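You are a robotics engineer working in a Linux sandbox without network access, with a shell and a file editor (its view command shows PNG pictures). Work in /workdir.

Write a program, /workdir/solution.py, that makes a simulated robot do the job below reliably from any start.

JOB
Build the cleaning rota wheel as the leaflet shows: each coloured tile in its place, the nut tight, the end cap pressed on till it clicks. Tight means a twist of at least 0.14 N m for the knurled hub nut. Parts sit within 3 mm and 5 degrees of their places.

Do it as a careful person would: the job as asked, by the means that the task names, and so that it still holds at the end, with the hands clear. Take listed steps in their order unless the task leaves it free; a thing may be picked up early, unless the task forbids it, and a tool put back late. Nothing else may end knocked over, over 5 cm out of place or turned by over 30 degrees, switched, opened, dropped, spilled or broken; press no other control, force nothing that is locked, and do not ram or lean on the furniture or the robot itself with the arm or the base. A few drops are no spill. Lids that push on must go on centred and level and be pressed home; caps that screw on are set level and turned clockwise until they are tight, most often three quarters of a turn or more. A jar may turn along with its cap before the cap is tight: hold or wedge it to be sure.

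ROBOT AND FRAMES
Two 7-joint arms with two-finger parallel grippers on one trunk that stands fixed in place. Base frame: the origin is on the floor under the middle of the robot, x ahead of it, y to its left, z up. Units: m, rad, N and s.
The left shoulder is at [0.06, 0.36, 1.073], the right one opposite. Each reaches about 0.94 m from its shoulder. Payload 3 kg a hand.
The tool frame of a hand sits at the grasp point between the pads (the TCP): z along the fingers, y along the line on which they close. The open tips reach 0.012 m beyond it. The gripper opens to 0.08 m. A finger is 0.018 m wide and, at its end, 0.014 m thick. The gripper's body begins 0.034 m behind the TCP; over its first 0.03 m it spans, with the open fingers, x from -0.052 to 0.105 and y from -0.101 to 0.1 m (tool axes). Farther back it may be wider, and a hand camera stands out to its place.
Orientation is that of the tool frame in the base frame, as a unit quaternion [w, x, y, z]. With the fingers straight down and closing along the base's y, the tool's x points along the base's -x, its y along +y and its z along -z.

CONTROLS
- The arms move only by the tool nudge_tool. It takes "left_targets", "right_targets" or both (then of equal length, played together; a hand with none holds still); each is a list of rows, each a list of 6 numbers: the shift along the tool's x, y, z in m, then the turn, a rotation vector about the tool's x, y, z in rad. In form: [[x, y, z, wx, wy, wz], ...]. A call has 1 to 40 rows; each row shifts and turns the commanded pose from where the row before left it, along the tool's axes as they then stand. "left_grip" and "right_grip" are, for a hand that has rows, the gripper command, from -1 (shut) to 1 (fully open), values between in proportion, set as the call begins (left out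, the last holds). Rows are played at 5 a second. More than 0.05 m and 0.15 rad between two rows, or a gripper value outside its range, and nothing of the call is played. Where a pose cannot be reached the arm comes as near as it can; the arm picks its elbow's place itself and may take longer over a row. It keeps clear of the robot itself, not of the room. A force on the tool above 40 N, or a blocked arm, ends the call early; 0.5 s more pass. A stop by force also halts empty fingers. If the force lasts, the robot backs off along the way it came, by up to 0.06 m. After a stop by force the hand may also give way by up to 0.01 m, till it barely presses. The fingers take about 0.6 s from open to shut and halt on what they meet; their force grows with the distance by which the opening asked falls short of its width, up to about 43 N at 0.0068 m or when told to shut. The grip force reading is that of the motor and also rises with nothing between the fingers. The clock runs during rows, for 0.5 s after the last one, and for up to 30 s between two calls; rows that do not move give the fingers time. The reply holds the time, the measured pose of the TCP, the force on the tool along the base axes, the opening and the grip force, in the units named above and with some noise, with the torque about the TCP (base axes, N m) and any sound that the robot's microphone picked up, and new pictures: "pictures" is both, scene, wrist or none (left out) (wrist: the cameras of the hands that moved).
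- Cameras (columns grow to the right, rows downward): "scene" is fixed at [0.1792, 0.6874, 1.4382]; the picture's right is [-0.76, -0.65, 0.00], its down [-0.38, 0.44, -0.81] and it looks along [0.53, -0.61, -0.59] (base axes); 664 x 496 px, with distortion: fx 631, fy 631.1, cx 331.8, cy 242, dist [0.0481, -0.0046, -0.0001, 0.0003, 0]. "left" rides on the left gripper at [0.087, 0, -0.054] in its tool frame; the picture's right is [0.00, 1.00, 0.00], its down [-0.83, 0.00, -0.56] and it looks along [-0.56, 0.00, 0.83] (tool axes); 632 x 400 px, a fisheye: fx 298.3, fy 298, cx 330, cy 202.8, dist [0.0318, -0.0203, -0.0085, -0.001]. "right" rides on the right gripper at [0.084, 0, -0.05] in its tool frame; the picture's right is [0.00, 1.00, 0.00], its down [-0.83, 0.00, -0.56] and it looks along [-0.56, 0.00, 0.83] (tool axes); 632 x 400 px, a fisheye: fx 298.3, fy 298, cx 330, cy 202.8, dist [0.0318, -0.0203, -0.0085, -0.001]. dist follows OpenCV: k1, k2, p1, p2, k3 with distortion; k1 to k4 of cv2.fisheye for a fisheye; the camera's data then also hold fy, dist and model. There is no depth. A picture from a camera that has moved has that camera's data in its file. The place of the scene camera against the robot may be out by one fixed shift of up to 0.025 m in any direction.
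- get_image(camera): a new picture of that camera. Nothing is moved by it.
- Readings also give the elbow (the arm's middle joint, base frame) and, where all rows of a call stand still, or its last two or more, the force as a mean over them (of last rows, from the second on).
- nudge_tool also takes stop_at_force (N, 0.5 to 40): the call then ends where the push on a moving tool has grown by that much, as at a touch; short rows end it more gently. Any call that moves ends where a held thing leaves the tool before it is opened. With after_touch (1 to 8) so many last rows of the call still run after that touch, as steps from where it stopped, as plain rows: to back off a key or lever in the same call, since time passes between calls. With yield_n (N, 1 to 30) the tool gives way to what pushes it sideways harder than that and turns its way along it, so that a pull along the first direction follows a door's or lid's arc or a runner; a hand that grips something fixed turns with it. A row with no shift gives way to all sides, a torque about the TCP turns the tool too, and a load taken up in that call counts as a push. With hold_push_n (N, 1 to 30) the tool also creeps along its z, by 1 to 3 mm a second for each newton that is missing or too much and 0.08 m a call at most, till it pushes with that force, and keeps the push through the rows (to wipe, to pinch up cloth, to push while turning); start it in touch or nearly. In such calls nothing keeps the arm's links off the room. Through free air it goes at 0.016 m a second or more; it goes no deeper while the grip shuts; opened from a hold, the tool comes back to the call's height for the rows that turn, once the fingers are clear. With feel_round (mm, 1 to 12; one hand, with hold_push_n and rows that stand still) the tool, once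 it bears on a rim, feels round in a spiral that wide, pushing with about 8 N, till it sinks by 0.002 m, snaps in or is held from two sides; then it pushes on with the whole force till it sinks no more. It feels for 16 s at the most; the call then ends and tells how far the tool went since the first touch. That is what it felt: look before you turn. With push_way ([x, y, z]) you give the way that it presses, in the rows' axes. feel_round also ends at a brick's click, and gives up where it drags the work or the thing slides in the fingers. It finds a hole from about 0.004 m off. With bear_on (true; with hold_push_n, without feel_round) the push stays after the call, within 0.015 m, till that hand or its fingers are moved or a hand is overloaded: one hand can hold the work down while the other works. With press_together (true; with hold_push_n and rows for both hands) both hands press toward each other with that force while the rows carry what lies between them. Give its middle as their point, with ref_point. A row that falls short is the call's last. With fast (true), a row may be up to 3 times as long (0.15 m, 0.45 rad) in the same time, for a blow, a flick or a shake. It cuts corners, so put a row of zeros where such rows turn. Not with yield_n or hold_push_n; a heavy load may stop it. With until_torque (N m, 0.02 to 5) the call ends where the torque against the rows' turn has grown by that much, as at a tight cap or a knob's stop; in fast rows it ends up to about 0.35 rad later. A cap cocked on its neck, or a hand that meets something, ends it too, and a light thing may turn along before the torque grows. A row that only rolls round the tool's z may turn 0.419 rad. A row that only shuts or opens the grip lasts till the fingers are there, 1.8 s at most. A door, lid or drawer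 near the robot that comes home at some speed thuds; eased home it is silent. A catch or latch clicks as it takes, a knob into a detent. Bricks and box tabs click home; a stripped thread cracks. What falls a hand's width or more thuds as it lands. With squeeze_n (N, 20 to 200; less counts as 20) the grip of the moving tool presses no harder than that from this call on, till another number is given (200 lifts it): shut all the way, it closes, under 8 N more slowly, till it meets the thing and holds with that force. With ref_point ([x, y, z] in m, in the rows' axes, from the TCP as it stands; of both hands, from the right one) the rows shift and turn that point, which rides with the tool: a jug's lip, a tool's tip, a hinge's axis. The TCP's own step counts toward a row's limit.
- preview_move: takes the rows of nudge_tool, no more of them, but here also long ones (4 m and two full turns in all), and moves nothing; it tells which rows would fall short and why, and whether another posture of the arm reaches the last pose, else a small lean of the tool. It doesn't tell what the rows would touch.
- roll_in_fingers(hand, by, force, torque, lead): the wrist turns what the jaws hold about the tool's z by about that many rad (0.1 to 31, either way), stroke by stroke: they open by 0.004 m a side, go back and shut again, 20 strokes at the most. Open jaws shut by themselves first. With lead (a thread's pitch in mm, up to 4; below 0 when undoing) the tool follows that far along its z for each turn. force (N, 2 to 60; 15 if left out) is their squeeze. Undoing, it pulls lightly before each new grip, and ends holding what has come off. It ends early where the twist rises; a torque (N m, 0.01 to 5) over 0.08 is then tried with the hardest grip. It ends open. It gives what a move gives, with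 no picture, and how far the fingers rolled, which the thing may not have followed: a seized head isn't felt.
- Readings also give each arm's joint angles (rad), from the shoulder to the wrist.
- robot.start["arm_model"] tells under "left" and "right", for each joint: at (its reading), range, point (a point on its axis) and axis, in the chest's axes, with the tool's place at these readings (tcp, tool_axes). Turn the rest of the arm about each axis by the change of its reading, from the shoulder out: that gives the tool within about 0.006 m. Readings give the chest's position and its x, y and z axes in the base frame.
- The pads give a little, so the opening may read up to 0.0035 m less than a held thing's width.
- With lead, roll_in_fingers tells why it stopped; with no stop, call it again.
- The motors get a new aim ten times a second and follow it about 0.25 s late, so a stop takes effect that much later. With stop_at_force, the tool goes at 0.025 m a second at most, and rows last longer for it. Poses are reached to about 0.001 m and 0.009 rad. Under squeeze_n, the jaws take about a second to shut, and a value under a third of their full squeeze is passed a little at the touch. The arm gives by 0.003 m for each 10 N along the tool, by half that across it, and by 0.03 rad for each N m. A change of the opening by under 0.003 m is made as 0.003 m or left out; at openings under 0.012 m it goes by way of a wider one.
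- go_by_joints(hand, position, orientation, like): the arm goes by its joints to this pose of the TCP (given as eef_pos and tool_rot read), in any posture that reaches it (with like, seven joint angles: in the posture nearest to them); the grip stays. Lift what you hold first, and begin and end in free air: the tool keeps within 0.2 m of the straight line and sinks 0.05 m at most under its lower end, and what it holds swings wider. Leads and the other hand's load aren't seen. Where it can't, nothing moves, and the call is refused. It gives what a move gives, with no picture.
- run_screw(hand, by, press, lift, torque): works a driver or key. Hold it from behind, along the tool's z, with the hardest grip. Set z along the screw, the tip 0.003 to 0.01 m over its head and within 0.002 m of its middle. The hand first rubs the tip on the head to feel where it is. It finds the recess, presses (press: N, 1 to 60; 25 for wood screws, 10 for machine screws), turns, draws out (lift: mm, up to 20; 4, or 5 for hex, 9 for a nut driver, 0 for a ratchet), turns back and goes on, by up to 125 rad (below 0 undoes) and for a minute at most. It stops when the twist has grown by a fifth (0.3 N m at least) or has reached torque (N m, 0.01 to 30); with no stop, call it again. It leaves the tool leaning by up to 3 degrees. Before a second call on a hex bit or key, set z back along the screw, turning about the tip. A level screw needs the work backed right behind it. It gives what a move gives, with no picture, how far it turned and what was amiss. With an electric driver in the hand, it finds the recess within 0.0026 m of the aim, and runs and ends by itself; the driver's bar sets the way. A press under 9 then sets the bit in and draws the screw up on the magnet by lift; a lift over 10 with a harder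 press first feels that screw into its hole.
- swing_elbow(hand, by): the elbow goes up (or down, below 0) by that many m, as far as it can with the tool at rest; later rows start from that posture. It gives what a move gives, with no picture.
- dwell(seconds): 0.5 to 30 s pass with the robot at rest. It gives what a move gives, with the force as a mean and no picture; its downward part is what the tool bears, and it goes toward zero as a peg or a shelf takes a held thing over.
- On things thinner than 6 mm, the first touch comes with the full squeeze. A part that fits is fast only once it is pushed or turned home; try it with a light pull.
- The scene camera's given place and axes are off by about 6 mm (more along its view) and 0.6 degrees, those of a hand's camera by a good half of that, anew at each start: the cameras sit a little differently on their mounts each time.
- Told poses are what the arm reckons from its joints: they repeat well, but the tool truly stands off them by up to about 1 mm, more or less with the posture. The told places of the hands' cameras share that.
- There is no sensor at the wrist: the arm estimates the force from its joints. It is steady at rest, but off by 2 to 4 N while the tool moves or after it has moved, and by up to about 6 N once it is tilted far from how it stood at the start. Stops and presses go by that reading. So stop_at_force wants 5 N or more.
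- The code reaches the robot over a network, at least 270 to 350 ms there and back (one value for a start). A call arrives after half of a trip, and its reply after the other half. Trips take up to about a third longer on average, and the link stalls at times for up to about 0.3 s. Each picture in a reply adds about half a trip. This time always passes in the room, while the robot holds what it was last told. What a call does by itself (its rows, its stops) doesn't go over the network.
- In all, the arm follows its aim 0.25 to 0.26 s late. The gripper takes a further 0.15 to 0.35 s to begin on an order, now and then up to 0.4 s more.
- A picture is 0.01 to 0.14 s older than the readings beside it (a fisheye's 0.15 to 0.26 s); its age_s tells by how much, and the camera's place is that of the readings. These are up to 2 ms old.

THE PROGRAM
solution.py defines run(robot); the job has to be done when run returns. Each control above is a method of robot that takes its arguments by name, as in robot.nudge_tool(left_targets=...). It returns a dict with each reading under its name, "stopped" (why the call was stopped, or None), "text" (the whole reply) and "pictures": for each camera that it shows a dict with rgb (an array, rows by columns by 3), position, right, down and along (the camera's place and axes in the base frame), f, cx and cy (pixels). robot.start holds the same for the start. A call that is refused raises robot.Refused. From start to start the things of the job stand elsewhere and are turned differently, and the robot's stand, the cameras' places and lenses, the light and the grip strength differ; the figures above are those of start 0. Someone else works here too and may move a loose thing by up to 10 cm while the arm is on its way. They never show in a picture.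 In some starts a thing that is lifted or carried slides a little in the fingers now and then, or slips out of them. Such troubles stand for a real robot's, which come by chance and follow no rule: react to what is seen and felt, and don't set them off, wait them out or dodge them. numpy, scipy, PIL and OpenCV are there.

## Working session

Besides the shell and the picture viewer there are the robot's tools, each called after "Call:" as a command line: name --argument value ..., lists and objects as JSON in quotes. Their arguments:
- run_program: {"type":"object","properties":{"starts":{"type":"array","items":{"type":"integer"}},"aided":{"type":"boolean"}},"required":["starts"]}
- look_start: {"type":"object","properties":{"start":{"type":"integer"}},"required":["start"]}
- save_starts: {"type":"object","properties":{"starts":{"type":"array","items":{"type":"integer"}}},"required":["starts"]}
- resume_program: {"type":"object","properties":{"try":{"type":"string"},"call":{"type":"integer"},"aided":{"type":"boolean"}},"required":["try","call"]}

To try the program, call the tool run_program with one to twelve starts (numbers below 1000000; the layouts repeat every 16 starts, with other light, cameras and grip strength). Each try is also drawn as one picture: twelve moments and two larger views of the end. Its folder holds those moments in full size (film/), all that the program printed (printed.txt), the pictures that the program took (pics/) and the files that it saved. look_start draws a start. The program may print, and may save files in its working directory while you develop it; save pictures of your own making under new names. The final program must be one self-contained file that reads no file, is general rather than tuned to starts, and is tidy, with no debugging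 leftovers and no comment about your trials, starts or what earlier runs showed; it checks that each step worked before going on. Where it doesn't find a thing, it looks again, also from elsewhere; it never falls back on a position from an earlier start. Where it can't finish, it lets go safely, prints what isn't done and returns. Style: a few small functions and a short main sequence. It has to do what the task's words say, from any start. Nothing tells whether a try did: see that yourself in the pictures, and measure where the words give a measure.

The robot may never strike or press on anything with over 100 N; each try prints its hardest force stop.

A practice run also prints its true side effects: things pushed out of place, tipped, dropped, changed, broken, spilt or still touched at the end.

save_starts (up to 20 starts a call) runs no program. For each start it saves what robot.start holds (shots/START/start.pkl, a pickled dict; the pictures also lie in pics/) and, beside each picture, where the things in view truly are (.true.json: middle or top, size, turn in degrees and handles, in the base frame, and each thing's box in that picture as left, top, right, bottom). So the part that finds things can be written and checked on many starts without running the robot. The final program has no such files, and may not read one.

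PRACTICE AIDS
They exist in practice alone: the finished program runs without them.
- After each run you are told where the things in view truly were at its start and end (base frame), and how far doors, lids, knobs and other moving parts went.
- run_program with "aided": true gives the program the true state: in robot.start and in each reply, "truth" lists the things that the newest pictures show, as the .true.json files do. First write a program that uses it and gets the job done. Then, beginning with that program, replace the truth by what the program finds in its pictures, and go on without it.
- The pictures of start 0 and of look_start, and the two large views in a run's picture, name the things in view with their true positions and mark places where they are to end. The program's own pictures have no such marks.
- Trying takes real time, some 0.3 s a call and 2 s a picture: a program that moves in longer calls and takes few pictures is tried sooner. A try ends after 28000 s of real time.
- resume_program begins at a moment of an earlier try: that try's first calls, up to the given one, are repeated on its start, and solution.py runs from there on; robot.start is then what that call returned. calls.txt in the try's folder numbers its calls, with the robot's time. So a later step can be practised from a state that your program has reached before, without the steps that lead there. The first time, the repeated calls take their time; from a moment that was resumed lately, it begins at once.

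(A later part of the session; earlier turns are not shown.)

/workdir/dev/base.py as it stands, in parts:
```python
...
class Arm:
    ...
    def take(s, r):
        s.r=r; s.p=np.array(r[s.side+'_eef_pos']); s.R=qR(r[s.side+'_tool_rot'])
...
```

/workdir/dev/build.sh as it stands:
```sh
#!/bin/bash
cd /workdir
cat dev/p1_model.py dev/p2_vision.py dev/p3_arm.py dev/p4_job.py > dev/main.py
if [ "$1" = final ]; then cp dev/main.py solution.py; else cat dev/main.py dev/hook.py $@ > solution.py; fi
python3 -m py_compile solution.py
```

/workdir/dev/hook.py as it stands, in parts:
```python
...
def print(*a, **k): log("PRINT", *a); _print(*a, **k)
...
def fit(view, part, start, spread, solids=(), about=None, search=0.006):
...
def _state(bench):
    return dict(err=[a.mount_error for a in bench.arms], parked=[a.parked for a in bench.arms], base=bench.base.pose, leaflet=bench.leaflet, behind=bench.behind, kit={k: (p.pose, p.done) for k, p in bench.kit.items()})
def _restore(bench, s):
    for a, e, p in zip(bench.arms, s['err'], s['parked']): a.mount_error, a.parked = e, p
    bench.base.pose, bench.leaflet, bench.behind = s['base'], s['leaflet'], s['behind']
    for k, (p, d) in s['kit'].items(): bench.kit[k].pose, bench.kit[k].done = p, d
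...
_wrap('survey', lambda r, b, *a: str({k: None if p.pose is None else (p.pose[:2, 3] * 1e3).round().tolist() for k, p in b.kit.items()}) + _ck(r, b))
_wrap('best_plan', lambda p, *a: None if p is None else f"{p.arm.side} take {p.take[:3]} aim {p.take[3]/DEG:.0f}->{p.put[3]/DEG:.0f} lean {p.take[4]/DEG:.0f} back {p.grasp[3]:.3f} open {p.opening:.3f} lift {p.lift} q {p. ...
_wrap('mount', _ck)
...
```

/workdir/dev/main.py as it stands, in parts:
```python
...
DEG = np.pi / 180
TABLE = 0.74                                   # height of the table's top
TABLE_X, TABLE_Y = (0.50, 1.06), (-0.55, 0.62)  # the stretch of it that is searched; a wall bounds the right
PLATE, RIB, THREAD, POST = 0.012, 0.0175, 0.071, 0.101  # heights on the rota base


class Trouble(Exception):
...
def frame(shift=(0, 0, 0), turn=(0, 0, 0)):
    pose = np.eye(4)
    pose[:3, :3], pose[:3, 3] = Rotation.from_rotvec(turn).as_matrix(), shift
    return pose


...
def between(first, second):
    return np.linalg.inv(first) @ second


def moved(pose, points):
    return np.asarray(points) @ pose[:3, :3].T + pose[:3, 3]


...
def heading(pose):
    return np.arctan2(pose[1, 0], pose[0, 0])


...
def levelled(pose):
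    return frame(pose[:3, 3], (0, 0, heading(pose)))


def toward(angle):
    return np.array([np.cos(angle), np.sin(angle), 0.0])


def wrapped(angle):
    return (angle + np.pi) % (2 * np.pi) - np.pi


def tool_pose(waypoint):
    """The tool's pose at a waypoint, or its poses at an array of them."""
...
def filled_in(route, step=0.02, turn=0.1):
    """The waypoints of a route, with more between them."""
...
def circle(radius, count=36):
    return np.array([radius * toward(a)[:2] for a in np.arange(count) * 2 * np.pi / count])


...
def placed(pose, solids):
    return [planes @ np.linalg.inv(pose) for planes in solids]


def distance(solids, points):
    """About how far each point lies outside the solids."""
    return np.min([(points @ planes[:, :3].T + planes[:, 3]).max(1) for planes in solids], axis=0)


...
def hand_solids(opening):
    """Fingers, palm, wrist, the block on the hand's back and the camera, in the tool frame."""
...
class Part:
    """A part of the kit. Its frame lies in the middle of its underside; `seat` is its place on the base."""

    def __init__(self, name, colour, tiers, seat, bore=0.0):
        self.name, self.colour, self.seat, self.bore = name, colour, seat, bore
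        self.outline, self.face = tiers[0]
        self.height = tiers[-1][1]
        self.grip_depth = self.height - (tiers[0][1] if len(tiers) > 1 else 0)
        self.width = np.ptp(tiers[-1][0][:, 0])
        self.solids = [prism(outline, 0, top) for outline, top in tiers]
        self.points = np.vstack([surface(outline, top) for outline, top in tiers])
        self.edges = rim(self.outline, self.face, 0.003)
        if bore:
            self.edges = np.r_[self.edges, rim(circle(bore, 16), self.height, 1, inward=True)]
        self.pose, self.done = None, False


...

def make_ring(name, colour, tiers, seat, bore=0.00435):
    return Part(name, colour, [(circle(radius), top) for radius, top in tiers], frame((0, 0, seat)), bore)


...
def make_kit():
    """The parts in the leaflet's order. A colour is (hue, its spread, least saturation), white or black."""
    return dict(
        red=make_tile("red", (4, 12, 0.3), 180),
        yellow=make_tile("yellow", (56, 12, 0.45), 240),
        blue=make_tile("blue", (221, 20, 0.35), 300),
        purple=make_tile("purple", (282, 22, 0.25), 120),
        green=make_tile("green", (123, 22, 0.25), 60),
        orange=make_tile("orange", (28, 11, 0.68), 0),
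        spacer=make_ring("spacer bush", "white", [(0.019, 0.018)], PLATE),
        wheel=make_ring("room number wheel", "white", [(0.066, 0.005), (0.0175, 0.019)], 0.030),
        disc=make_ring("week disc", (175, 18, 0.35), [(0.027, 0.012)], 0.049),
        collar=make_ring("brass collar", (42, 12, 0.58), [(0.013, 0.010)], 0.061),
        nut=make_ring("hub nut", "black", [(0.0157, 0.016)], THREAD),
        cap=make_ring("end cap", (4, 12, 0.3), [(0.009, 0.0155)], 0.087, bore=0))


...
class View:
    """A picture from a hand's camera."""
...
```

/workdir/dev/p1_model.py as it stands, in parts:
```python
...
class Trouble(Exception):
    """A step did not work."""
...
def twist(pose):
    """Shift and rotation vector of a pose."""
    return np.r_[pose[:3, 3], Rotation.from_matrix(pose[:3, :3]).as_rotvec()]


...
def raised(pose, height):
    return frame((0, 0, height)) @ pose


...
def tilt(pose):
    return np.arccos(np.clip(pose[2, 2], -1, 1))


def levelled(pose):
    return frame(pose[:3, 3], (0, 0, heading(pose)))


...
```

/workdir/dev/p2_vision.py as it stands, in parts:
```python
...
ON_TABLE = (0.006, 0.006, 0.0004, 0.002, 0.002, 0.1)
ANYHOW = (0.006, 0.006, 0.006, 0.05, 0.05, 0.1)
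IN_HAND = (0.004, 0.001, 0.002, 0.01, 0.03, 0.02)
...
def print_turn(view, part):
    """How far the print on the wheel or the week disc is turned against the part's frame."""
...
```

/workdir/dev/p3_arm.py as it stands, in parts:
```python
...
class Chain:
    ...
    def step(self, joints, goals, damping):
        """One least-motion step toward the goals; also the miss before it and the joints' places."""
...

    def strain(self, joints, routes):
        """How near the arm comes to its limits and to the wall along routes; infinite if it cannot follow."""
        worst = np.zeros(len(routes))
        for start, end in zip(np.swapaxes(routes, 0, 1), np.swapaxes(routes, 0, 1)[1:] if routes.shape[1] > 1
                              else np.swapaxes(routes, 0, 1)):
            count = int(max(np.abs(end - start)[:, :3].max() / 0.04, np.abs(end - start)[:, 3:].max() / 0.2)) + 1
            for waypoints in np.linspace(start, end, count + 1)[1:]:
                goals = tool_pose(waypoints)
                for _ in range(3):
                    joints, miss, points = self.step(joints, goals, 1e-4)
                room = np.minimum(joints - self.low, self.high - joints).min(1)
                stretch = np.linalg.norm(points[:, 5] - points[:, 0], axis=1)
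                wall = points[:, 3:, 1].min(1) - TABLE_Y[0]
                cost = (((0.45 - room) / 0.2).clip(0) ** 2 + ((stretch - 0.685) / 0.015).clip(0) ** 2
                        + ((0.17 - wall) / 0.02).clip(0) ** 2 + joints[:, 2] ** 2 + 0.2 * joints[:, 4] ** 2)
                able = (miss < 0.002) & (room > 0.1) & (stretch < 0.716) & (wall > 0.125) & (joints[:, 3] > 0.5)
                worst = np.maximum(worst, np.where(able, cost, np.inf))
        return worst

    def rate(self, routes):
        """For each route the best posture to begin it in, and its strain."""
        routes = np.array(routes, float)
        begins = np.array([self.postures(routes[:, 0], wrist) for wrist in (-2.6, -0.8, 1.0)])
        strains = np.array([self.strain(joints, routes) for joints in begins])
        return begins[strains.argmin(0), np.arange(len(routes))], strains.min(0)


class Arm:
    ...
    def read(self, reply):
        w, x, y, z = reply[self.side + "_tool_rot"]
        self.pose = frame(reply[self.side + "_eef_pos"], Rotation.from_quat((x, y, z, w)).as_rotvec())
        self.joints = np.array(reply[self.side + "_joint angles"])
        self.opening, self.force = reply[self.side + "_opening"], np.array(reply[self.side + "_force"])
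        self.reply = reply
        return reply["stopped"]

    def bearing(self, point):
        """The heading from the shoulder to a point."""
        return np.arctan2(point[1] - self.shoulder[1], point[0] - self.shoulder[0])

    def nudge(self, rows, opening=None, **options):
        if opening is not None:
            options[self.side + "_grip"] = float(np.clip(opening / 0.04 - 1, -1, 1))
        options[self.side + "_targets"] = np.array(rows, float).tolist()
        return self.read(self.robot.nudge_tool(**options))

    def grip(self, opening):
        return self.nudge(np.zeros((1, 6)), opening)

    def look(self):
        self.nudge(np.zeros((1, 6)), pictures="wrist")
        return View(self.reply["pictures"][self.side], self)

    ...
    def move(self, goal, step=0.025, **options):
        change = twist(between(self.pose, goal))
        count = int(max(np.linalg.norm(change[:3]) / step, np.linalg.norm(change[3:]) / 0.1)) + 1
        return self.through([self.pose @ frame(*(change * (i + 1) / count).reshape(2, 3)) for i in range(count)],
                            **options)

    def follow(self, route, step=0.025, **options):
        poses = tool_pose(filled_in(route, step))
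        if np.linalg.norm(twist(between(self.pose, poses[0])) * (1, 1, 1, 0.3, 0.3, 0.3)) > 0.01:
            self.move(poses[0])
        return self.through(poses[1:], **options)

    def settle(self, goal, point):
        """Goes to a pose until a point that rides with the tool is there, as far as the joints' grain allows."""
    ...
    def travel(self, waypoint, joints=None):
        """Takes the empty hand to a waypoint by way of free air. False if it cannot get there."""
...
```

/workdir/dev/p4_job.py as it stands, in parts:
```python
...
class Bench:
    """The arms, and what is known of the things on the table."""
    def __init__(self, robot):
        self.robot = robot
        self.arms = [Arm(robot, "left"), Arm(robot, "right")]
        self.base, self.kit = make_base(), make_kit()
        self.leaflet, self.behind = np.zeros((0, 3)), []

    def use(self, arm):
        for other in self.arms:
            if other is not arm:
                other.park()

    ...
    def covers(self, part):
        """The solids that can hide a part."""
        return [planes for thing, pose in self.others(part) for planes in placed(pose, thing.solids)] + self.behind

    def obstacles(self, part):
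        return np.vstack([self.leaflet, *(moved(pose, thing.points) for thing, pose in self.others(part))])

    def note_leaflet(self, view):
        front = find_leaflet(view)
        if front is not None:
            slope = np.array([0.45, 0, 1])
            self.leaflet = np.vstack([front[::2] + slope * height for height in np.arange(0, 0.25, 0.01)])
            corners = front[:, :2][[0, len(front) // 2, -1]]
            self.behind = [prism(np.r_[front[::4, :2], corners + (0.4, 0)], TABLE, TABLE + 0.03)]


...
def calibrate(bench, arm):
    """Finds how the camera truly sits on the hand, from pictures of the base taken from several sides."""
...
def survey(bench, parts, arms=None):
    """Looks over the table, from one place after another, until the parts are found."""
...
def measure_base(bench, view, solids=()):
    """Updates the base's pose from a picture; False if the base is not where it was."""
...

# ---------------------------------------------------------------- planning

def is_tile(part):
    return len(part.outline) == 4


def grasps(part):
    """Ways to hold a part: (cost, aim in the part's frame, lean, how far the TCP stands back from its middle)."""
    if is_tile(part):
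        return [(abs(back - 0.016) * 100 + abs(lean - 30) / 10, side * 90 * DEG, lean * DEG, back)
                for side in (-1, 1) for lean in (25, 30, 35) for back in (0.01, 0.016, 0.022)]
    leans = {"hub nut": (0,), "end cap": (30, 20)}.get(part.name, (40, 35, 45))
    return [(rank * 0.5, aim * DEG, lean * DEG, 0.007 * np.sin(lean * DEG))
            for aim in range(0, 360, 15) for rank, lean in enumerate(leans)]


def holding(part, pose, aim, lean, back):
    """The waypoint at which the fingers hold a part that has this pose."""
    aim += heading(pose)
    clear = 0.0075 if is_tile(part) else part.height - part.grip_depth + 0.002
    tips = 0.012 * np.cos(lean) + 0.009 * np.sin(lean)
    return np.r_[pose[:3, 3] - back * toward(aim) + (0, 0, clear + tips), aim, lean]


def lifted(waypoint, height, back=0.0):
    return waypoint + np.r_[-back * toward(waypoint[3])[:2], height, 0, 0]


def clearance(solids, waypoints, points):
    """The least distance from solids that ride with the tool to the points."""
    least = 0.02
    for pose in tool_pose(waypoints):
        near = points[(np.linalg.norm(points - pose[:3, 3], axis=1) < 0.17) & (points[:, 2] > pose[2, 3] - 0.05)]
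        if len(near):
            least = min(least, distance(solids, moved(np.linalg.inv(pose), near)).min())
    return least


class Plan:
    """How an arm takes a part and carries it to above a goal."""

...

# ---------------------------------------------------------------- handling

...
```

```bash
cd /workdir; python3 - <<'E'
s=open('dev/p4_job.py').read()
a=s.index('# ---------------------------------------------------------------- planning')
b=s.index('# ---------------------------------------------------------------- handling')
head=s[:a]
plan='''# ---------------------------------------------------------------- planning

def grasps(part, seating):
    """Ways to hold a part: (cost, aim in the part's frame, lean, how far the TCP stands back from its middle)."""
    if part.is_tile:
        stances = ((30, 0.016), (25, 0.016), (20, 0.022), (35, 0.01)) if seating else ((15, 0), (0, 0), (30, 0.004))
        return [(rank * 0.4, side * 90 * DEG, lean * DEG, back)
                for side in (-1, 1) for rank, (lean, back) in enumerate(stances)]
    leans = part.leans if seating else (30, 15, 40, 48)
    return [(rank * 0.5, aim * DEG, lean * DEG, 0.007 * np.sin(lean * DEG))
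            for aim in range(0, 360, 15) for rank, lean in enumerate(leans)]


def holding(part, pose, aim, lean, back):
    """The waypoint at which the fingers hold a part that has this pose."""
    aim += heading(pose)
    clear = 0.0075 if part.is_tile else part.height - part.grip_depth + 0.002
    tips = 0.012 * np.cos(lean) + 0.009 * np.sin(lean)
    return np.r_[pose[:3, 3] - back * toward(aim) + (0, 0, clear + tips), aim, lean]


def lifted(waypoint, height, back=0.0):
    return waypoint + np.r_[-back * toward(waypoint[3])[:2], height, 0, 0]


def clearance(solids, waypoints, points):
    """The least distance from solids that ride with the tool to the points."""
    least = 0.02
    for pose in tool_pose(waypoints):
        near = points[(np.linalg.norm(points - pose[:3, 3], axis=1) < 0.17) & (points[:, 2] > pose[2, 3] - 0.05)]
        if len(near):
            least = min(least, distance(solids, moved(np.linalg.inv(pose), near)).min())
    return least


class Plan:
    """How an arm takes a part and carries it, turning it, to above its seat or a spot on the table."""

    def __init__(self, arm, part, grasp, start, goal, turn, seating):
        self.arm, self.part, self.grasp, self.seating = arm, part, grasp, seating
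        self.start, self.goal = start, frame(goal[:3, 3], (0, 0, heading(start) + turn))
        self.take, self.put = holding(part, start, *grasp[1:]), holding(part, self.goal, *grasp[1:])
        self.put[3] = self.take[3] + turn
        self.hover = TABLE + POST + 0.012 - goal[2, 3] if seating and not part.is_tile else 0.03
        self.cost, self.opening, self.joints, self.lift = grasp[0] + 0.2 * abs(turn), 0.08, None, 0.04

    def route(self):
        """Low over the table, then to the seat from behind, so that the hand trails."""
        carry, behind = TABLE + self.lift - self.goal[2, 3], 0.11 * self.seating
        high = max(carry, self.hover)
        return [self.take, lifted(self.take, TABLE + self.lift - self.start[2, 3]), lifted(self.put, carry, behind),
                lifted(self.put, high, behind), lifted(self.put, high), lifted(self.put, self.hover)]

    def crowding(self, points):
        """Chooses the opening and the carrying height; returns a cost for how near the hand comes to things."""
        part, descent = self.part, [lifted(self.take, height) for height in (0, 0.01, 0.025)]
        for margin in 0.016, 0.011, 0.007:
            self.opening = min(part.width + margin, 0.08)
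            room = clearance(hand_solids(self.opening), descent, points)
            if room > margin / 4:
                break
        tall = points[points[:, 2] > TABLE + 0.03] if self.seating else points
        if room < 0.001 or (self.hover < 0.04 and clearance(hand_solids(part.width + 0.01), [self.put], tall) < 0.004):
            return np.inf
        load = hand_solids(part.width) + placed(between(tool_pose(self.take), self.start), part.solids)
        for self.lift in 0.04, 0.07, POST + 0.02:
            way = filled_in(self.route()[1:-1], 0.015, 0.15)
            if clearance(load, way, points[points[:, 2] > TABLE + self.lift - 0.012]) > 0.005:
                return (max(0.008 - room, 0) / 0.003) ** 2 + (0.016 - margin) * 200 + (self.lift - 0.04) * 30
        return np.inf


def turns(arm, part, grasp, start, goal, seating):
    """By how much a part held like this may be turned on its way."""
    if part.is_tile or (part.printed and seating):
        turn = wrapped(heading(goal) - heading(start))
        return [turn, turn - np.sign(turn) * 2 * np.pi][:1 + (abs(turn) > 150 * DEG)]
    aim = heading(start) + grasp[1]
    if grasp[2] and abs(wrapped(aim - arm.bearing(start[:3, 3]))) > 100 * DEG:
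        return []
    if part.printed or not grasp[2]:
        return [0]
    return [wrapped(arm.bearing(goal[:3, 3]) + off * DEG - aim) for off in (-35, 0, 35)]


def reachable_plans(bench, part, legs, seating):
    """The plans for legs (start, goal, cost) that an arm can follow, cheapest first."""
    found = []
    for arm in bench.arms:
        plans = [(Plan(arm, part, grasp, start, goal, turn, seating), cost)
                 for start, goal, cost in legs if max(arm.span(start), arm.span(goal)) < 0.93
                 for grasp in grasps(part, seating) for turn in turns(arm, part, grasp, start, goal, seating)]
        routes = [[lifted(plan.take, 0.15), *plan.route(), plan.put] for plan, _ in plans]
        for (plan, cost), joints, strain in zip(plans, *arm.chain.rate(routes)):
            plan.joints, plan.cost = joints, plan.cost + cost + strain
            found.append(plan)
    return sorted((plan for plan in found if np.isfinite(plan.cost)), key=lambda plan: plan.cost)


def clearest(bench, plans):
    """The cheapest of the plans once the things in their way are counted."""
    best = None
    points = bench.obstacles(plans[0].part) if plans else None
    for plan in plans[:60]:
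        if best and plan.cost >= best.cost:
            break
        plan.cost += plan.crowding(points)
        if plan.cost < (best.cost if best else np.inf):
            best = plan
    return best


def free_spots(bench, part):
    """Poses near the robot in which a part would lie clear of the other things and of the base's lane."""
    size = np.linalg.norm(part.outline, axis=1).max()
    taken = np.r_[bench.obstacles(part), bench.lane()][:, :2]
    places = [(x, y) for x in np.arange(0.53 + size, 0.76, 0.04) for y in np.arange(-0.34, 0.48, 0.04)]
    places = [place for place in places if np.linalg.norm(taken - place, axis=1).min() > size + 0.015]
    chosen = []
    for place in sorted(places, key=lambda place: np.hypot(place[0] - 0.55, place[1] - bench.base.pose[1, 3])):
        if all(np.hypot(*np.subtract(place, other)) > 0.07 for other in chosen):
            chosen.append(place)
    headings = np.arange(0, 360, 30) * DEG if part.is_tile else [heading(part.pose)]
    return [frame((*place, TABLE), (0, 0, angle)) for place in chosen[:8] for angle in headings]


def best_plan(bench, part):
    """A plan that seats the part, or else one that lays it where the arms can get it to its seat."""
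    start, seat = levelled(part.pose), bench.place(part)
    direct = clearest(bench, reachable_plans(bench, part, [(start, seat, 0)], True))
    if direct and direct.cost < 5:
        return direct
    onward = {}
    for plan in reachable_plans(bench, part, [(spot, seat, 2) for spot in free_spots(bench, part)], True):
        onward.setdefault(id(plan.start), (start, plan.start, plan.cost))
    relay = clearest(bench, reachable_plans(bench, part, list(onward.values())[:24 if part.is_tile else 3], False))
    return min(filter(None, (direct, relay)), key=lambda plan: plan.cost, default=None)


'''
head=head.replace('''    def note_leaflet(self, view):''','''    def lane(self):
        """Points all over the stretch of table that the base crosses between its first and its near place."""
        shifts = np.linspace(NEAR - self.base.pose[0, 3], self.stand[0] - self.base.pose[0, 3], 3)
        return np.vstack([moved(self.base.pose, self.base.points[::3]) + (shift, 0, 0) for shift in shifts])

    def note_leaflet(self, view):''').replace("self.leaflet, self.behind = np.zeros((0, 3)), []","self.leaflet, self.behind, self.stand = np.zeros((0, 3)), [], None")
open('dev/p4_job.py','w').write(head+plan+s[b:])

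s=open('dev/p1_model.py').read()
s=s.replace('''PLATE, RIB, THREAD, POST = 0.012, 0.0175, 0.071, 0.101  # heights on the rota base
''','''PLATE, RIB, THREAD, POST = 0.012, 0.0175, 0.071, 0.101  # heights on the rota base
NEAR = 0.67                                    # with its post at this x, all of the base is in reach
''')
s=s.replace('''    def __init__(self, name, colour, tiers, seat, bore=0.0):
        self.name, self.colour, self.seat, self.bore = name, colour, seat, bore
        self.outline, self.face = tiers[0]
''','''    def __init__(self, name, colour, tiers, seat, bore=0.0, leans=(), printed=False):
        self.name, self.colour, self.seat, self.leans, self.printed = name, colour, seat, leans, printed
        self.outline, self.face = tiers[0]
        self.is_tile = len(self.outline) == 4
''')
s=s.replace('''def make_ring(name, colour, tiers, seat, bore=0.00435):
    return Part(name, colour, [(circle(radius), top) for radius, top in tiers], frame((0, 0, seat)), bore)
''','''def make_ring(name, colour, tiers, seat, bore=0.00435, leans=(40, 35, 45), printed=False):
    tiers = [(circle(radius), top) for radius, top in tiers]
    return Part(name, colour, tiers, frame((0, 0, seat)), bore, leans, printed)
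''')
s=s.replace("(0.0175, 0.019)], 0.030)","(0.0175, 0.019)], 0.030, printed=True)").replace("[(0.027, 0.012)], 0.049)","[(0.027, 0.012)], 0.049, printed=True)").replace("[(0.0157, 0.016)], THREAD)","[(0.0157, 0.016)], THREAD, leans=(0,))").replace("0.087, bore=0))","0.087, bore=0, leans=(20, 30, 10)))")
open('dev/p1_model.py','w').write(s)

s=open('dev/p3_arm.py').read()
s=s.replace('''        routes = np.array(routes, float)
        begins''','''        if not routes:
            return [], []
        routes = np.array(routes, float)
        begins''')
s=s.replace('''    def nudge(self''','''    def span(self, pose):
        """How far from the shoulder a pose lies, seen from above."""
        return np.linalg.norm(pose[:2, 3] - self.shoulder[:2])

    def nudge(self''')
a=s.index('    def strain('); b=s.index('    def rate(')
s=s[:a]+'''    def strain(self, joints, routes):
        """How near the arm comes to its limits and to the wall along routes; infinite if it cannot follow."""
        worst, joints = np.zeros(len(routes)), joints.copy()
        for leg in range(routes.shape[1] - 1):
            change = routes[:, leg + 1] - routes[:, leg]
            for share in np.linspace(0, 1, int(np.abs(change / (0.05, 0.05, 0.05, 0.25, 0.25)).max()) + 2)[1:]:
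                live = np.flatnonzero(np.isfinite(worst))
                if len(live):
                    goals = tool_pose(routes[live, leg] + share * change[live])
                    for _ in range(3):
                        joints[live], miss, points = self.step(joints[live], goals, 1e-4)
                    worst[live] = np.maximum(worst[live], self.unease(joints[live], miss, points))
        return worst

    def unease(self, joints, miss, points):
        room = np.minimum(joints - self.low, self.high - joints).min(1)
        stretch = np.linalg.norm(points[:, 5] - points[:, 0], axis=1)
        wall = points[:, 3:, 1].min(1) - TABLE_Y[0]
        cost = (((0.35 - room) / 0.15).clip(0) ** 2 + ((stretch - 0.69) / 0.012).clip(0) ** 2
                + ((0.17 - wall) / 0.02).clip(0) ** 2 + joints[:, 2] ** 2 + 0.2 * joints[:, 4] ** 2)
        able = (miss < 0.002) & (room > 0.1) & (stretch < 0.716) & (wall > 0.125) & (joints[:, 3] > 0.5)
        return np.where(able, cost, np.inf)

'''+s[b:]
open('dev/p3_arm.py','w').write(s)
E
cat > dev/t_plan.py <<'E'
import sys,pickle,json,time,types
exec(open('dev/main.py').read())
np.set_printoptions(precision=2,suppress=True,linewidth=200)
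NAME=dict(room='wheel',week='disc',brass='collar',knurled='nut',end='cap',rota='base')
def world(i):
    st=pickle.load(open(f'shots/{i}/start.pkl','rb'))
    T={NAME.get(t['name'].split()[0],t['name'].split()[0]):t for t in json.load(open(f'shots/{i}/pics/000_scene.true.json'))['things']}
    b=Bench(types.SimpleNamespace(start=st))
    b.base.pose=frame((*T['base']['centre'][:2],TABLE),(0,0,(T['base']['yaw']+90)*DEG))@frame((0.012,0,0))
    b.stand=b.base.pose[:3,3].copy()
    for k,p in b.kit.items(): p.pose=frame((*T[k]['centre'][:2],TABLE),(0,0,(T[k]['yaw']+(-90 if p.is_tile else 90))*DEG))
    b.note_leaflet(View(st['pictures']['left'],b.arms[0]))
    return b
if __name__=='__main__':
  for i in map(int,sys.argv[1:]):
    b=world(i); line=f'{i}: '; t0=time.time()
    for k,p in b.kit.items():
        if k=='orange' and b.base.pose[0,3]>0.68: b.base.pose[0,3]=0.67
        if k=='cap': b.base.pose[0,3]=b.stand[0]
        line+=f'\n   {k}:' if k in('purple','spacer','collar') else f' | {k}:'
        for n in range(3):
            pl=best_plan(b,p)
            line+=('NONE' if pl is None else f" {pl.arm.side[0]} {wrapped(pl.take[3])/DEG:.0f}>{(wrapped(pl.take[3])+pl.put[3]-pl.take[3])/DEG:.0f} l{pl.take[4]/DEG:.0f} o{(pl.opening-p.width)*1e3:.0f} h{pl.lift*1e3:.0f} c{pl.cost:.1f}")
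            if pl is None or pl.seating: break
            p.pose=pl.goal; line+=f' @{pl.goal[:2,3]}'
        p.done=True
    print(line,'%.0fs'%(time.time()-t0),flush=True)
E
dev/build.sh; (OMP_NUM_THREADS=1 python3 dev/t_plan.py 0 2 4 6 8 > /tmp/a.txt & OMP_NUM_THREADS=1 python3 dev/t_plan.py 1 3 5 7 9 >/tmp/b.txt; wait); cat /tmp/a.txt /tmp/b.txt
```

```text
0:  | red: l -89>-91 l30 o11 h40 c2.5 | yellow: l 62>180 l15 o16 h40 c3.0 @[0.75 0.42] l 0>-31 l30 o16 h40 c0.5 | blue: r -90>29 l25 o16 h40 c1.0
   purple: l -102>-151 l20 o16 h121 c4.5 | green: l 89>-31 l25 o16 h40 c1.2 | orange: r -90>-210 l15 o16 h40 c2.8 @[ 0.59 -0.18] r 150>89 l30 o16 h40 c0.3
   spacer: r 67>68 l35 o16 h40 c1.4 | wheel: l -53>-61 l40 o16 h40 c0.7 | disc: r 79>74 l40 o16 h40 c0.4
   collar: l -63>-63 l40 o16 h40 c0.6 | nut: r -13>-13 l0 o16 h70 c4.8 | cap: l -40>-38 l30 o16 h40 c2.1 @[ 0.7  -0.14] r 22>50 l30 o16 h70 c3.0 @[0.54 0.22] r 50>50 l30 o16 h40 c2.0 @[0.54 0.22] 19s
2:  | red: l -80>-96 l30 o16 h40 c0.2 | yellow: l -112>-36 l35 o16 h40 c3.4 | blue: r -91>24 l30 o11 h40 c3.0
   purple: r -83>-180 l15 o16 h40 c2.6 @[ 0.75 -0.34] r 0>24 l30 o16 h40 c0.2 | green: l 96>-36 l25 o16 h40 c1.3 | orange: r -86>-210 l15 o16 h40 c2.8 @[ 0.67 -0.18] r 150>84 l30 o16 h40 c0.3
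   spacer: r 23>33 l35 o16 h40 c1.6 | wheel: l -15>-6 l35 o16 h40 c1.5 | disc: r 68>69 l40 o16 h40 c0.5
   collar: l -56>-62 l40 o16 h40 c0.6 | nut: r -8>-14 l30 o16 h40 c2.4 @[ 0.63 -0.14] l -14>-14 l0 o16 h70 c0.9 | cap: l -104>-79 l30 o16 h40 c2.4 @[ 0.54 -0.1 ] l 26>-3 l30 o16 h40 c2.3 @[ 0.7  -0.14] r 27>19 l30 o16 h40 c2.1 @[ 0.7  -0.14] 20s
4:  | red: l -87>-88 l30 o16 h40 c0.2 | yellow: l 93>180 l15 o16 h40 c2.5 @[0.75 0.42] l -0>-28 l30 o16 h40 c0.1 | blue: r -95>32 l30 o16 h40 c1.2
   purple: r -75>-150 l15 o16 h40 c2.5 @[ 0.59 -0.18] l 30>32 l30 o16 h40 c0.2 | green: l 109>-28 l30 o16 h40 c1.0 | orange: r -94>-210 l15 o11 h40 c4.9 @[ 0.67 -0.18] r 150>92 l30 o16 h40 c0.3
   spacer: r 66>69 l40 o16 h40 c0.5 | wheel: l -1>2 l40 o16 h121 c6.6 | disc: r 67>77 l40 o16 h40 c0.4
   collar: l -67>-62 l40 o16 h40 c0.6 | nut: r 119>119 l0 o16 h70 c0.9 | cap: r 92>85 l30 o16 h40 c2.3 @[0.54 0.22] l -95>-77 l30 o16 h40 c2.4 @[ 0.62 -0.14] l -47>-46 l30 o16 h40 c2.1 @[ 0.54 -0.14] 20s
6:  | red: l -86>-90 l30 o16 h40 c0.1 | yellow: l 88>180 l15 o16 h40 c2.5 @[0.71 0.46] l 0>-30 l30 o16 h40 c0.2 | blue: r -98>30 l30 o11 h40 c2.3
   purple: l 72>30 l30 o16 h40 c0.3 | green: l 82>-30 l30 o16 h40 c0.9 | orange: r -84>-210 l15 o16 h40 c2.8 @[ 0.71 -0.18] r 150>90 l30 o16 h40 c0.3
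   spacer: r 53>69 l40 o16 h40 c1.4 | wheel: l 2>0 l40 o16 h121 c5.6 | disc: r 68>90 l40 o16 h40 c0.3
   collar: l -67>-62 l40 o16 h40 c0.6 | nut: r 116>116 l0 o16 h70 c0.9 | cap: l -38>-38 l30 o16 h40 c2.0 @[ 0.7  -0.14] r 22>19 l30 o16 h40 c2.0 @[ 0.7  -0.14] r 19>19 l30 o16 h40 c2.0 @[ 0.7  -0.14] 18s
8:  | red: l -97>-98 l30 o16 h40 c0.1 | yellow: l 85>180 l15 o16 h40 c2.9 @[0.67 0.46] l 0>-38 l30 o16 h40 c0.5 | blue: r -89>22 l30 o11 h40 c4.0
   purple: r -80>-150 l15 o16 h40 c2.6 @[ 0.59 -0.18] l 30>22 l30 o16 h40 c0.3 | green: l 88>-38 l30 o16 h40 c1.1 | orange: r -93>-278 l20 o16 h40 c4.1
   spacer: r 51>69 l40 o16 h40 c0.8 | wheel: l -75>-83 l40 o16 h40 c0.3 | disc: r 84>67 l40 o16 h40 c0.6
   collar: l -58>-62 l40 o16 h40 c0.6 | nut: r 123>123 l0 o16 h70 c0.9 | cap: r 9>19 l30 o16 h40 c2.1 @[ 0.7  -0.14] r 19>19 l30 o16 h40 c2.0 @[ 0.7  -0.14] r 19>19 l30 o16 h40 c2.0 @[ 0.7  -0.14] 17s
1:  | red: l -93>-96 l30 o11 h40 c2.6 | yellow: l -92>-36 l35 o16 h40 c3.0 | blue: r -102>24 l30 o16 h40 c0.8
   purple: r -71>-150 l15 o16 h40 c2.7 @[ 0.59 -0.14] l 30>24 l30 o16 h40 c0.3 | green: l 91>-36 l25 o16 h40 c1.3 | orange: r 105>240 l15 o16 h40 c2.7 @[ 0.59 -0.22] r 60>84 l30 o16 h40 c0.6
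   spacer: r 67>70 l40 o16 h40 c0.5 | wheel: l -42>-66 l40 o16 h40 c0.9 | disc: r 72>84 l40 o16 h40 c0.3
   collar: l 15>-61 l35 o16 h70 c3.1 | nut: r 123>123 l0 o16 h70 c0.9 | cap: r 71>57 l30 o16 h40 c2.4 @[ 0.7 -0.1] r 72>57 l30 o16 h40 c2.3 @[ 0.7 -0.1] r 72>57 l30 o16 h40 c2.3 @[ 0.7 -0.1] 22s
3:  | red: l -83>-86 l30 o16 h40 c0.2 | yellow: l 83>180 l15 o16 h40 c2.6 @[0.75 0.38] l 0>-26 l30 o16 h40 c0.2 | blue: r -88>34 l30 o16 h40 c0.8
   purple: l -97>-146 l20 o16 h121 c4.3 | green: l 85>-26 l25 o16 h40 c1.1 | orange: r -95>-210 l15 o16 h40 c2.7 @[ 0.59 -0.18] r 150>94 l30 o16 h40 c0.3
   spacer: r 16>-1 l40 o16 h121 c3.7 | wheel: l -49>-41 l40 o16 h40 c1.3 | disc: r 77>79 l40 o16 h40 c0.4
   collar: l -7>-62 l40 o16 h40 c1.6 | nut: r 120>120 l0 o16 h70 c0.9 | cap: r 92>85 l30 o16 h40 c2.3 @[0.54 0.22] r 55>54 l30 o16 h40 c2.1 @[0.54 0.3 ] r 54>54 l30 o16 h40 c2.0 @[0.54 0.3 ] 17s
5:  | red: l -94>-86 l30 o16 h40 c0.2 | yellow: l 108>180 l15 o16 h40 c2.4 @[0.75 0.42] l 0>-26 l30 o16 h40 c0.1 | blue: r -88>34 l30 o16 h40 c1.2
   purple: l 90>34 l25 o16 h40 c0.7 | green: l 94>-26 l30 o16 h40 c0.9 | orange: r -96>-210 l15 o16 h40 c2.7 @[ 0.59 -0.18] r 150>94 l30 o16 h40 c0.3
   spacer: r 62>69 l40 o16 h40 c0.5 | wheel: l -8>-11 l35 o16 h40 c1.6 | disc: r 79>79 l40 o16 h40 c0.3
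   collar: l -2>-62 l40 o16 h40 c1.6 | nut: r 122>122 l0 o16 h70 c0.9 | cap: l -48>-46 l30 o16 h40 c2.1 @[ 0.54 -0.14] r 104>85 l30 o16 h40 c2.3 @[0.54 0.22] r 40>46 l30 o16 h40 c2.1 @[0.62 0.22] 16s
7:  | red: l -69>-82 l30 o16 h40 c0.3 | yellow: l 125>180 l15 o16 h40 c2.4 @[0.75 0.42] l -0>-22 l30 o16 h40 c0.1 | blue: r -77>38 l30 o16 h40 c0.9
   purple: l -98>-142 l20 o16 h121 c4.3 | green: l 90>-22 l25 o16 h40 c1.0 | orange: r -89>-210 l15 o16 h40 c2.8 @[ 0.71 -0.18] r 150>98 l30 o16 h40 c0.3
   spacer: r 68>68 l35 o16 h40 c1.4 | wheel: l 14>53 l40 o16 h121 c2.9 | disc: r 75>83 l40 o16 h40 c0.4
   collar: l -63>-62 l40 o16 h40 c0.6 | nut: r 117>117 l0 o16 h70 c0.9 | cap: r 56>56 l30 o16 h40 c2.5 @[ 0.62 -0.14] l -94>-81 l30 o16 h40 c2.3 @[ 0.54 -0.14] l -36>-38 l30 o16 h40 c2.1 @[ 0.7  -0.14] 17s
9:  | red: l -101>-85 l30 o16 h40 c0.3 | yellow: l -83>-25 l30 o16 h40 c3.9 | blue: r -88>35 l30 o16 h40 c1.1
   purple: l -92>-145 l30 o16 h121 c3.9 | green: l 103>-25 l25 o16 h40 c1.2 | orange: r -105>-210 l15 o16 h40 c2.7 @[ 0.67 -0.18] r 150>95 l30 o16 h40 c0.3
   spacer: r 55>69 l40 o16 h40 c0.7 | wheel: l 2>-25 l35 o16 h40 c3.4 | disc: r 70>65 l40 o16 h40 c0.6
   collar: l -65>-62 l40 o16 h40 c0.6 | nut: r 117>117 l0 o16 h70 c0.9 | cap: r 11>25 l15 o16 h40 c2.6 @[ 0.54 -0.14] r 100>85 l30 o16 h40 c2.4 @[0.54 0.22] r 55>54 l30 o16 h40 c2.1 @[0.54 0.3 ] 16s
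```

```bash
cd /workdir; python3 - <<'E'
s=open('dev/p4_job.py').read()
s=s.replace('''        tall = points[points[:, 2] > TABLE + 0.03] if self.seating else points
        if room < 0.001 or (self.hover < 0.04 and clearance(hand_solids(part.width + 0.01), [self.put], tall) < 0.004):
            return np.inf
''','''        tall = points[points[:, 2] > TABLE + 0.03] if self.seating else points
        letting_go = [self.put] if part.is_tile or not self.seating else []
        if room < 0.001 or clearance(hand_solids(part.width + 0.01), letting_go, tall) < 0.004:
            return np.inf
''').replace("if direct and direct.cost < 5:","if direct and direct.cost < 2.5:").replace("(self.lift - 0.04) * 30","(self.lift - 0.04) * 35").replace("    for pose in tool_pose(waypoints):\n","    for pose in map(tool_pose, waypoints):\n")
b=s.index('# ---------------------------------------------------------------- handling')
s=s[:b]+'''# ---------------------------------------------------------------- handling

def holds(arm, part):
    return abs(arm.opening - part.width + 0.001) < 0.003


def pick(bench, plan):
    """Takes the part after a close look at it. Returns its pose in the tool's frame."""
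    arm, part = plan.arm, plan.part
    bench.use(arm)
    if not arm.travel(lifted(plan.take, 0.05), plan.joints):
        raise Trouble(f"the {arm.side} hand did not get to the {part.name}")
    arm.grip(plan.opening)
    view = arm.look()
    pose, share = fit(view, part, part.pose, ON_TABLE, bench.covers(part))
    part.pose = pose if share > 0.6 else None
    if part.pose is not None and part.printed:
        part.pose = pose @ frame(turn=(0, 0, print_turn(view, part)))
    if part.pose is None or not near(plan.start, part.pose, 0.007, 10 * DEG):
        raise Trouble(f"the {part.name} does not lie as expected")
    take = holding(part, levelled(part.pose), *plan.grasp[1:])
    plan.take = np.r_[take[:3], plan.take[3] + wrapped(take[3] - plan.take[3]), take[4]]
    arm.move(tool_pose(lifted(plan.take, 0.022)))
    if arm.move(tool_pose(plan.take), 0.005, stop_at_force=9):
        raise Trouble(f"the fingers met something beside the {part.name}")
    arm.grip(0)
    if not holds(arm, part):
        arm.grip(plan.opening)
        raise Trouble(f"the fingers missed the {part.name}")
    held = between(arm.pose, part.pose)
    held[1, 3] = 0
    return measure_held(arm.look(), part, held)


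def measure_held(view, part, held):
    pose, share = fit(view, part, view.tool @ held, IN_HAND, about=view.tool, search=0.004)
    if share < 0.5 or not holds(view.arm, part):
        raise Trouble(f"the {part.name} is no longer held as it was")
    return between(view.tool, pose)


def line_up(bench, plan, held, height):
    """Brings the held part to that height straight over its seat, by a fresh picture of both."""
    arm, part = plan.arm, plan.part
    view = arm.look()
    held = measure_held(view, part, held)
    if not measure_base(bench, view, placed(view.tool @ held, part.solids)):
        raise Trouble("the base is not where it was")
    seat = bench.place(part)
    if not part.is_tile and not part.printed:
        seat = frame(seat[:3, 3], (0, 0, heading(view.tool @ held)))
    goal = levelled(seat) @ np.linalg.inv(held)
    if arm.settle(raised(goal, height), held[:3, 3]):
        raise Trouble(f"the {part.name} met something on its way down")
    return held, goal


def lay_tile(bench, plan, held):
    arm = plan.arm
    held, goal = line_up(bench, plan, held, 0.02)
    for _ in range(5):
        held, goal = line_up(bench, plan, held, 0.0075)
        arm.move(raised(goal, 0.0005), 0.002, stop_at_force=6)
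        if arm.pose[2, 3] < goal[2, 3] + 0.003:
            return
        arm.move(raised(goal, 0.009))
    raise Trouble(f"the {plan.part.name} did not go into its pocket")


def thread_ring(bench, plan, held):
    arm, part = plan.arm, plan.part
    top = POST - part.seat[2, 3]
    held, goal = line_up(bench, plan, held, top + 0.006)
    for _ in range(5):
        held, goal = line_up(bench, plan, held, top + 0.003)
        arm.move(raised(goal, top - 0.006), 0.002, stop_at_force=6)
        if arm.pose[2, 3] < goal[2, 3] + top - 0.004:
            break
        arm.move(raised(goal, top + 0.005))
    else:
        raise Trouble(f"the {part.name} did not go onto the post")
    points = bench.obstacles(part)
    points = points[np.linalg.norm(points[:, :2] - bench.base.pose[:2, 3], axis=1) > 0.005]
    solids = hand_solids(part.width + 0.008)
    drop = next(h for h in np.arange(0.0005, top, 0.001)
                if distance(solids, moved(np.linalg.inv(raised(goal, h)), points)).min() > 0.001 or h > top - 0.007)
    arm.move(raised(goal, drop), 0.004, stop_at_force=8)


def set_down(plan, held):
    arm = plan.arm
    arm.move(plan.goal @ np.linalg.inv(held), 0.005, stop_at_force=7)
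    plan.part.pose = levelled(arm.pose @ held)
    plan.part.pose[2, 3] = TABLE


def seated(bench, arm, part):
    """Looks whether a part lies in its place."""
    view = arm.look()
    part.done = True
    measure_base(bench, view)
    part.done = False
    pose, share = fit(view, part, bench.place(part), ANYHOW, search=0.004)
    off = between(bench.place(part), pose)
    part.pose = pose if share > 0.5 else None
    return share > 0.5 and np.linalg.norm(off[:3, 3]) < 0.0025 and tilt(off) < 3 * DEG


def mount(bench, part):
    for _ in range(6):
        try:
            if part.pose is None:
                survey(bench, [part])
            plan = best_plan(bench, part)
            if plan is None:
                raise Trouble(f"no way to bring the {part.name} to its place")
            arm, held = plan.arm, pick(bench, plan)
            arm.follow(plan.route())
            if plan.seating:
                (lay_tile if part.is_tile else thread_ring)(bench, plan, held)
            else:
                set_down(plan, held)
            arm.grip(part.width + 0.009)
            arm.move(raised(arm.pose, 0.045))
            if plan.seating and seated(bench, arm, part):
                part.done = True
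                return
        except Trouble as trouble:
            print(trouble)
            if "as expected" not in str(trouble):
                raise
    raise Trouble(f"the {part.name} is not in its place")


def slide_base(bench, goal):
    """Slides the base over the table by the top of its post."""
    base, arm = bench.base, bench.arms[0]
    bench.use(arm)
    start = np.r_[base.pose[:2, 3], TABLE + POST + 0.001, np.pi, 0]
    arm.travel(lifted(start, 0.03))
    arm.grip(0.03)
    measure_base(bench, arm.look())
    start[:2] = base.pose[:2, 3]
    arm.move(tool_pose(start), 0.005, stop_at_force=9)
    arm.grip(0)
    arm.move(tool_pose(np.r_[goal[:2], start[2:]]), 0.006)
    base.pose[:2, 3] = arm.pose[:2, 3]
    arm.grip(0.03)
    arm.move(raised(arm.pose, 0.03))
    measure_base(bench, arm.look())


def run(robot):
    bench = Bench(robot)
    kit = bench.kit
    for arm in bench.arms[::-1]:
        calibrate(bench, arm)
    bench.stand = bench.base.pose[:3, 3].copy()
    survey(bench, list(kit.values()))
    for name in "red", "yellow", "blue", "purple", "green":
        mount(bench, kit[name])
    if bench.stand[0] > NEAR + 0.01:
        slide_base(bench, (NEAR, bench.stand[1]))
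    for name in "orange", "spacer", "wheel", "disc", "collar":
        mount(bench, kit[name])
'''
open('dev/p4_job.py','w').write(s)
s=open('dev/p1_model.py').read()
s=s.replace('''def levelled(pose):''','''def near(first, second, shift, turn):
    change = twist(between(first, second))
    return np.linalg.norm(change[:3]) < shift and np.linalg.norm(change[3:]) < turn


def levelled(pose):''')
open('dev/p1_model.py','w').write(s)
s=open('dev/hook.py').read()
s=s.replace("leaflet=bench.leaflet,","stand=bench.stand, leaflet=bench.leaflet,").replace("bench.base.pose, bench.leaflet, bench.behind = s['base'], s['leaflet'], s['behind']","bench.base.pose, bench.leaflet, bench.behind, bench.stand = s['base'], s['leaflet'], s['behind'], s['stand']").replace("lift {p.lift} q","lift {p.lift} seating {p.seating} goal {p.goal[:2,3]} cost {p.cost:.1f} q")
open('dev/hook.py','w').write(s)
E
dev/build.sh; OMP_NUM_THREADS=1 python3 dev/t_plan.py 0
```

```text
0:  | red: l -89>-91 l30 o11 h40 c2.5 | yellow: l 62>180 l15 o16 h40 c3.0 @[0.75 0.42] l 0>-31 l30 o16 h40 c0.5 | blue: r -90>29 l25 o16 h40 c1.0
   purple: r -102>-150 l15 o16 h40 c2.5 @[ 0.59 -0.18] l 30>29 l30 o16 h40 c0.3 | green: l 89>-31 l25 o16 h40 c1.2 | orange: r -90>-210 l15 o16 h40 c2.8 @[ 0.59 -0.18] r 150>89 l30 o16 h40 c0.3
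   spacer: r 67>68 l35 o16 h40 c1.4 | wheel: l -53>-61 l40 o16 h40 c0.7 | disc: r 79>74 l40 o16 h40 c0.4
   collar: l -63>-63 l40 o16 h40 c0.6 | nut: r 17>19 l30 o16 h40 c2.0 @[ 0.71 -0.14] r 139>139 l0 o16 h70 c1.1 | cap: r 5>32 l20 o16 h40 c0.1 9s
```

Call:
run_program --starts '[0]' --aided true

```text
start 0: the program ran to its end; ended at 227 s after 106 calls; force stops 0; side effects: rota blue is still touched; picture: runs/007_start0/film.png
truly, at the start (base frame, m): rota base middle [0.681, 0.038, 0.79], turned -91.0 degrees; red chore tile middle [0.756, 0.269, 0.748], turned -89.0 degrees; yellow chore tile middle [0.597, 0.328, 0.748], turned -118.0 degrees; blue chore tile middle [0.674, -0.193, 0.748], turned -90.0 degrees; orange chore tile middle [0.762, -0.176, 0.748], turned -90.0 degrees; green chore tile middle [0.687, 0.269, 0.748], turned -91.0 degrees; purple chore tile middle [0.593, -0.204, 0.748], turned -102.0 degrees; spacer bush middle [0.853, -0.138, 0.749], turned -113.0 degrees; room number wheel middle [0.884, 0.345, 0.749], turned -83.0 degrees; week disc middle [0.837, -0.287, 0.746], turned -86.0 degrees; brass collar middle [0.862, 0.217, 0.745], turned -108.0 degrees; knurled hub nut middle [0.839, -0.212, 0.748], turned -88.0 degrees; end cap middle [0.572, -0.318, 0.748], turned -55.0 degrees
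truly, at the end (base frame, m): rota base middle [0.681, 0.038, 0.79], turned -91.0 degrees; red chore tile middle [0.61, 0.039, 0.762], turned -91.0 degrees; yellow chore tile middle [0.651, -0.032, 0.762], turned -31.0 degrees; blue chore tile middle [0.732, -0.033, 0.791], turned 29.0 degrees; orange chore tile middle [0.762, -0.176, 0.748], turned -90.0 degrees; green chore tile middle [0.687, 0.269, 0.748], turned -91.0 degrees; purple chore tile middle [0.593, -0.204, 0.748], turned -102.0 degrees; spacer bush middle [0.853, -0.138, 0.749], turned -113.0 degrees; room number wheel middle [0.884, 0.345, 0.749], turned -83.0 degrees; week disc middle [0.837, -0.287, 0.746], turned -86.0 degrees; brass collar middle [0.862, 0.217, 0.745], turned -108.0 degrees; knurled hub nut middle [0.839, -0.212, 0.748], turned -88.0 degrees; end cap middle [0.572, -0.318, 0.748], turned -55.0 degrees; leaflet middle [1.015, -0.002, 0.873], turned -88.0 degrees
the blue tile is no longer held as it was

    r = f(*a, **k)
  File "solution.py", line 984, in mount
    (lay_tile if part.is_tile else thread_ring)(bench, plan, held)
    ~~~~~~~~~~~~~~~~~~~~~~~~~~~~~~~~~~~~~~~~~~~^^^^^^^^^^^^^^^^^^^
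  File "solution.py", line 924, in lay_tile
    held, goal = line_up(bench, plan, held, 0.02)
                 ~~~~~~~^^^^^^^^^^^^^^^^^^^^^^^^^
  File "solution.py", line 910, in line_up
    held = measure_held(view, part, held)
  File "solution.py", line 902, in measure_held
    raise Trouble(f"the {part.name} is no longer held as it was")
<run_path>.Trouble: the blue tile is no longer held as it was
```

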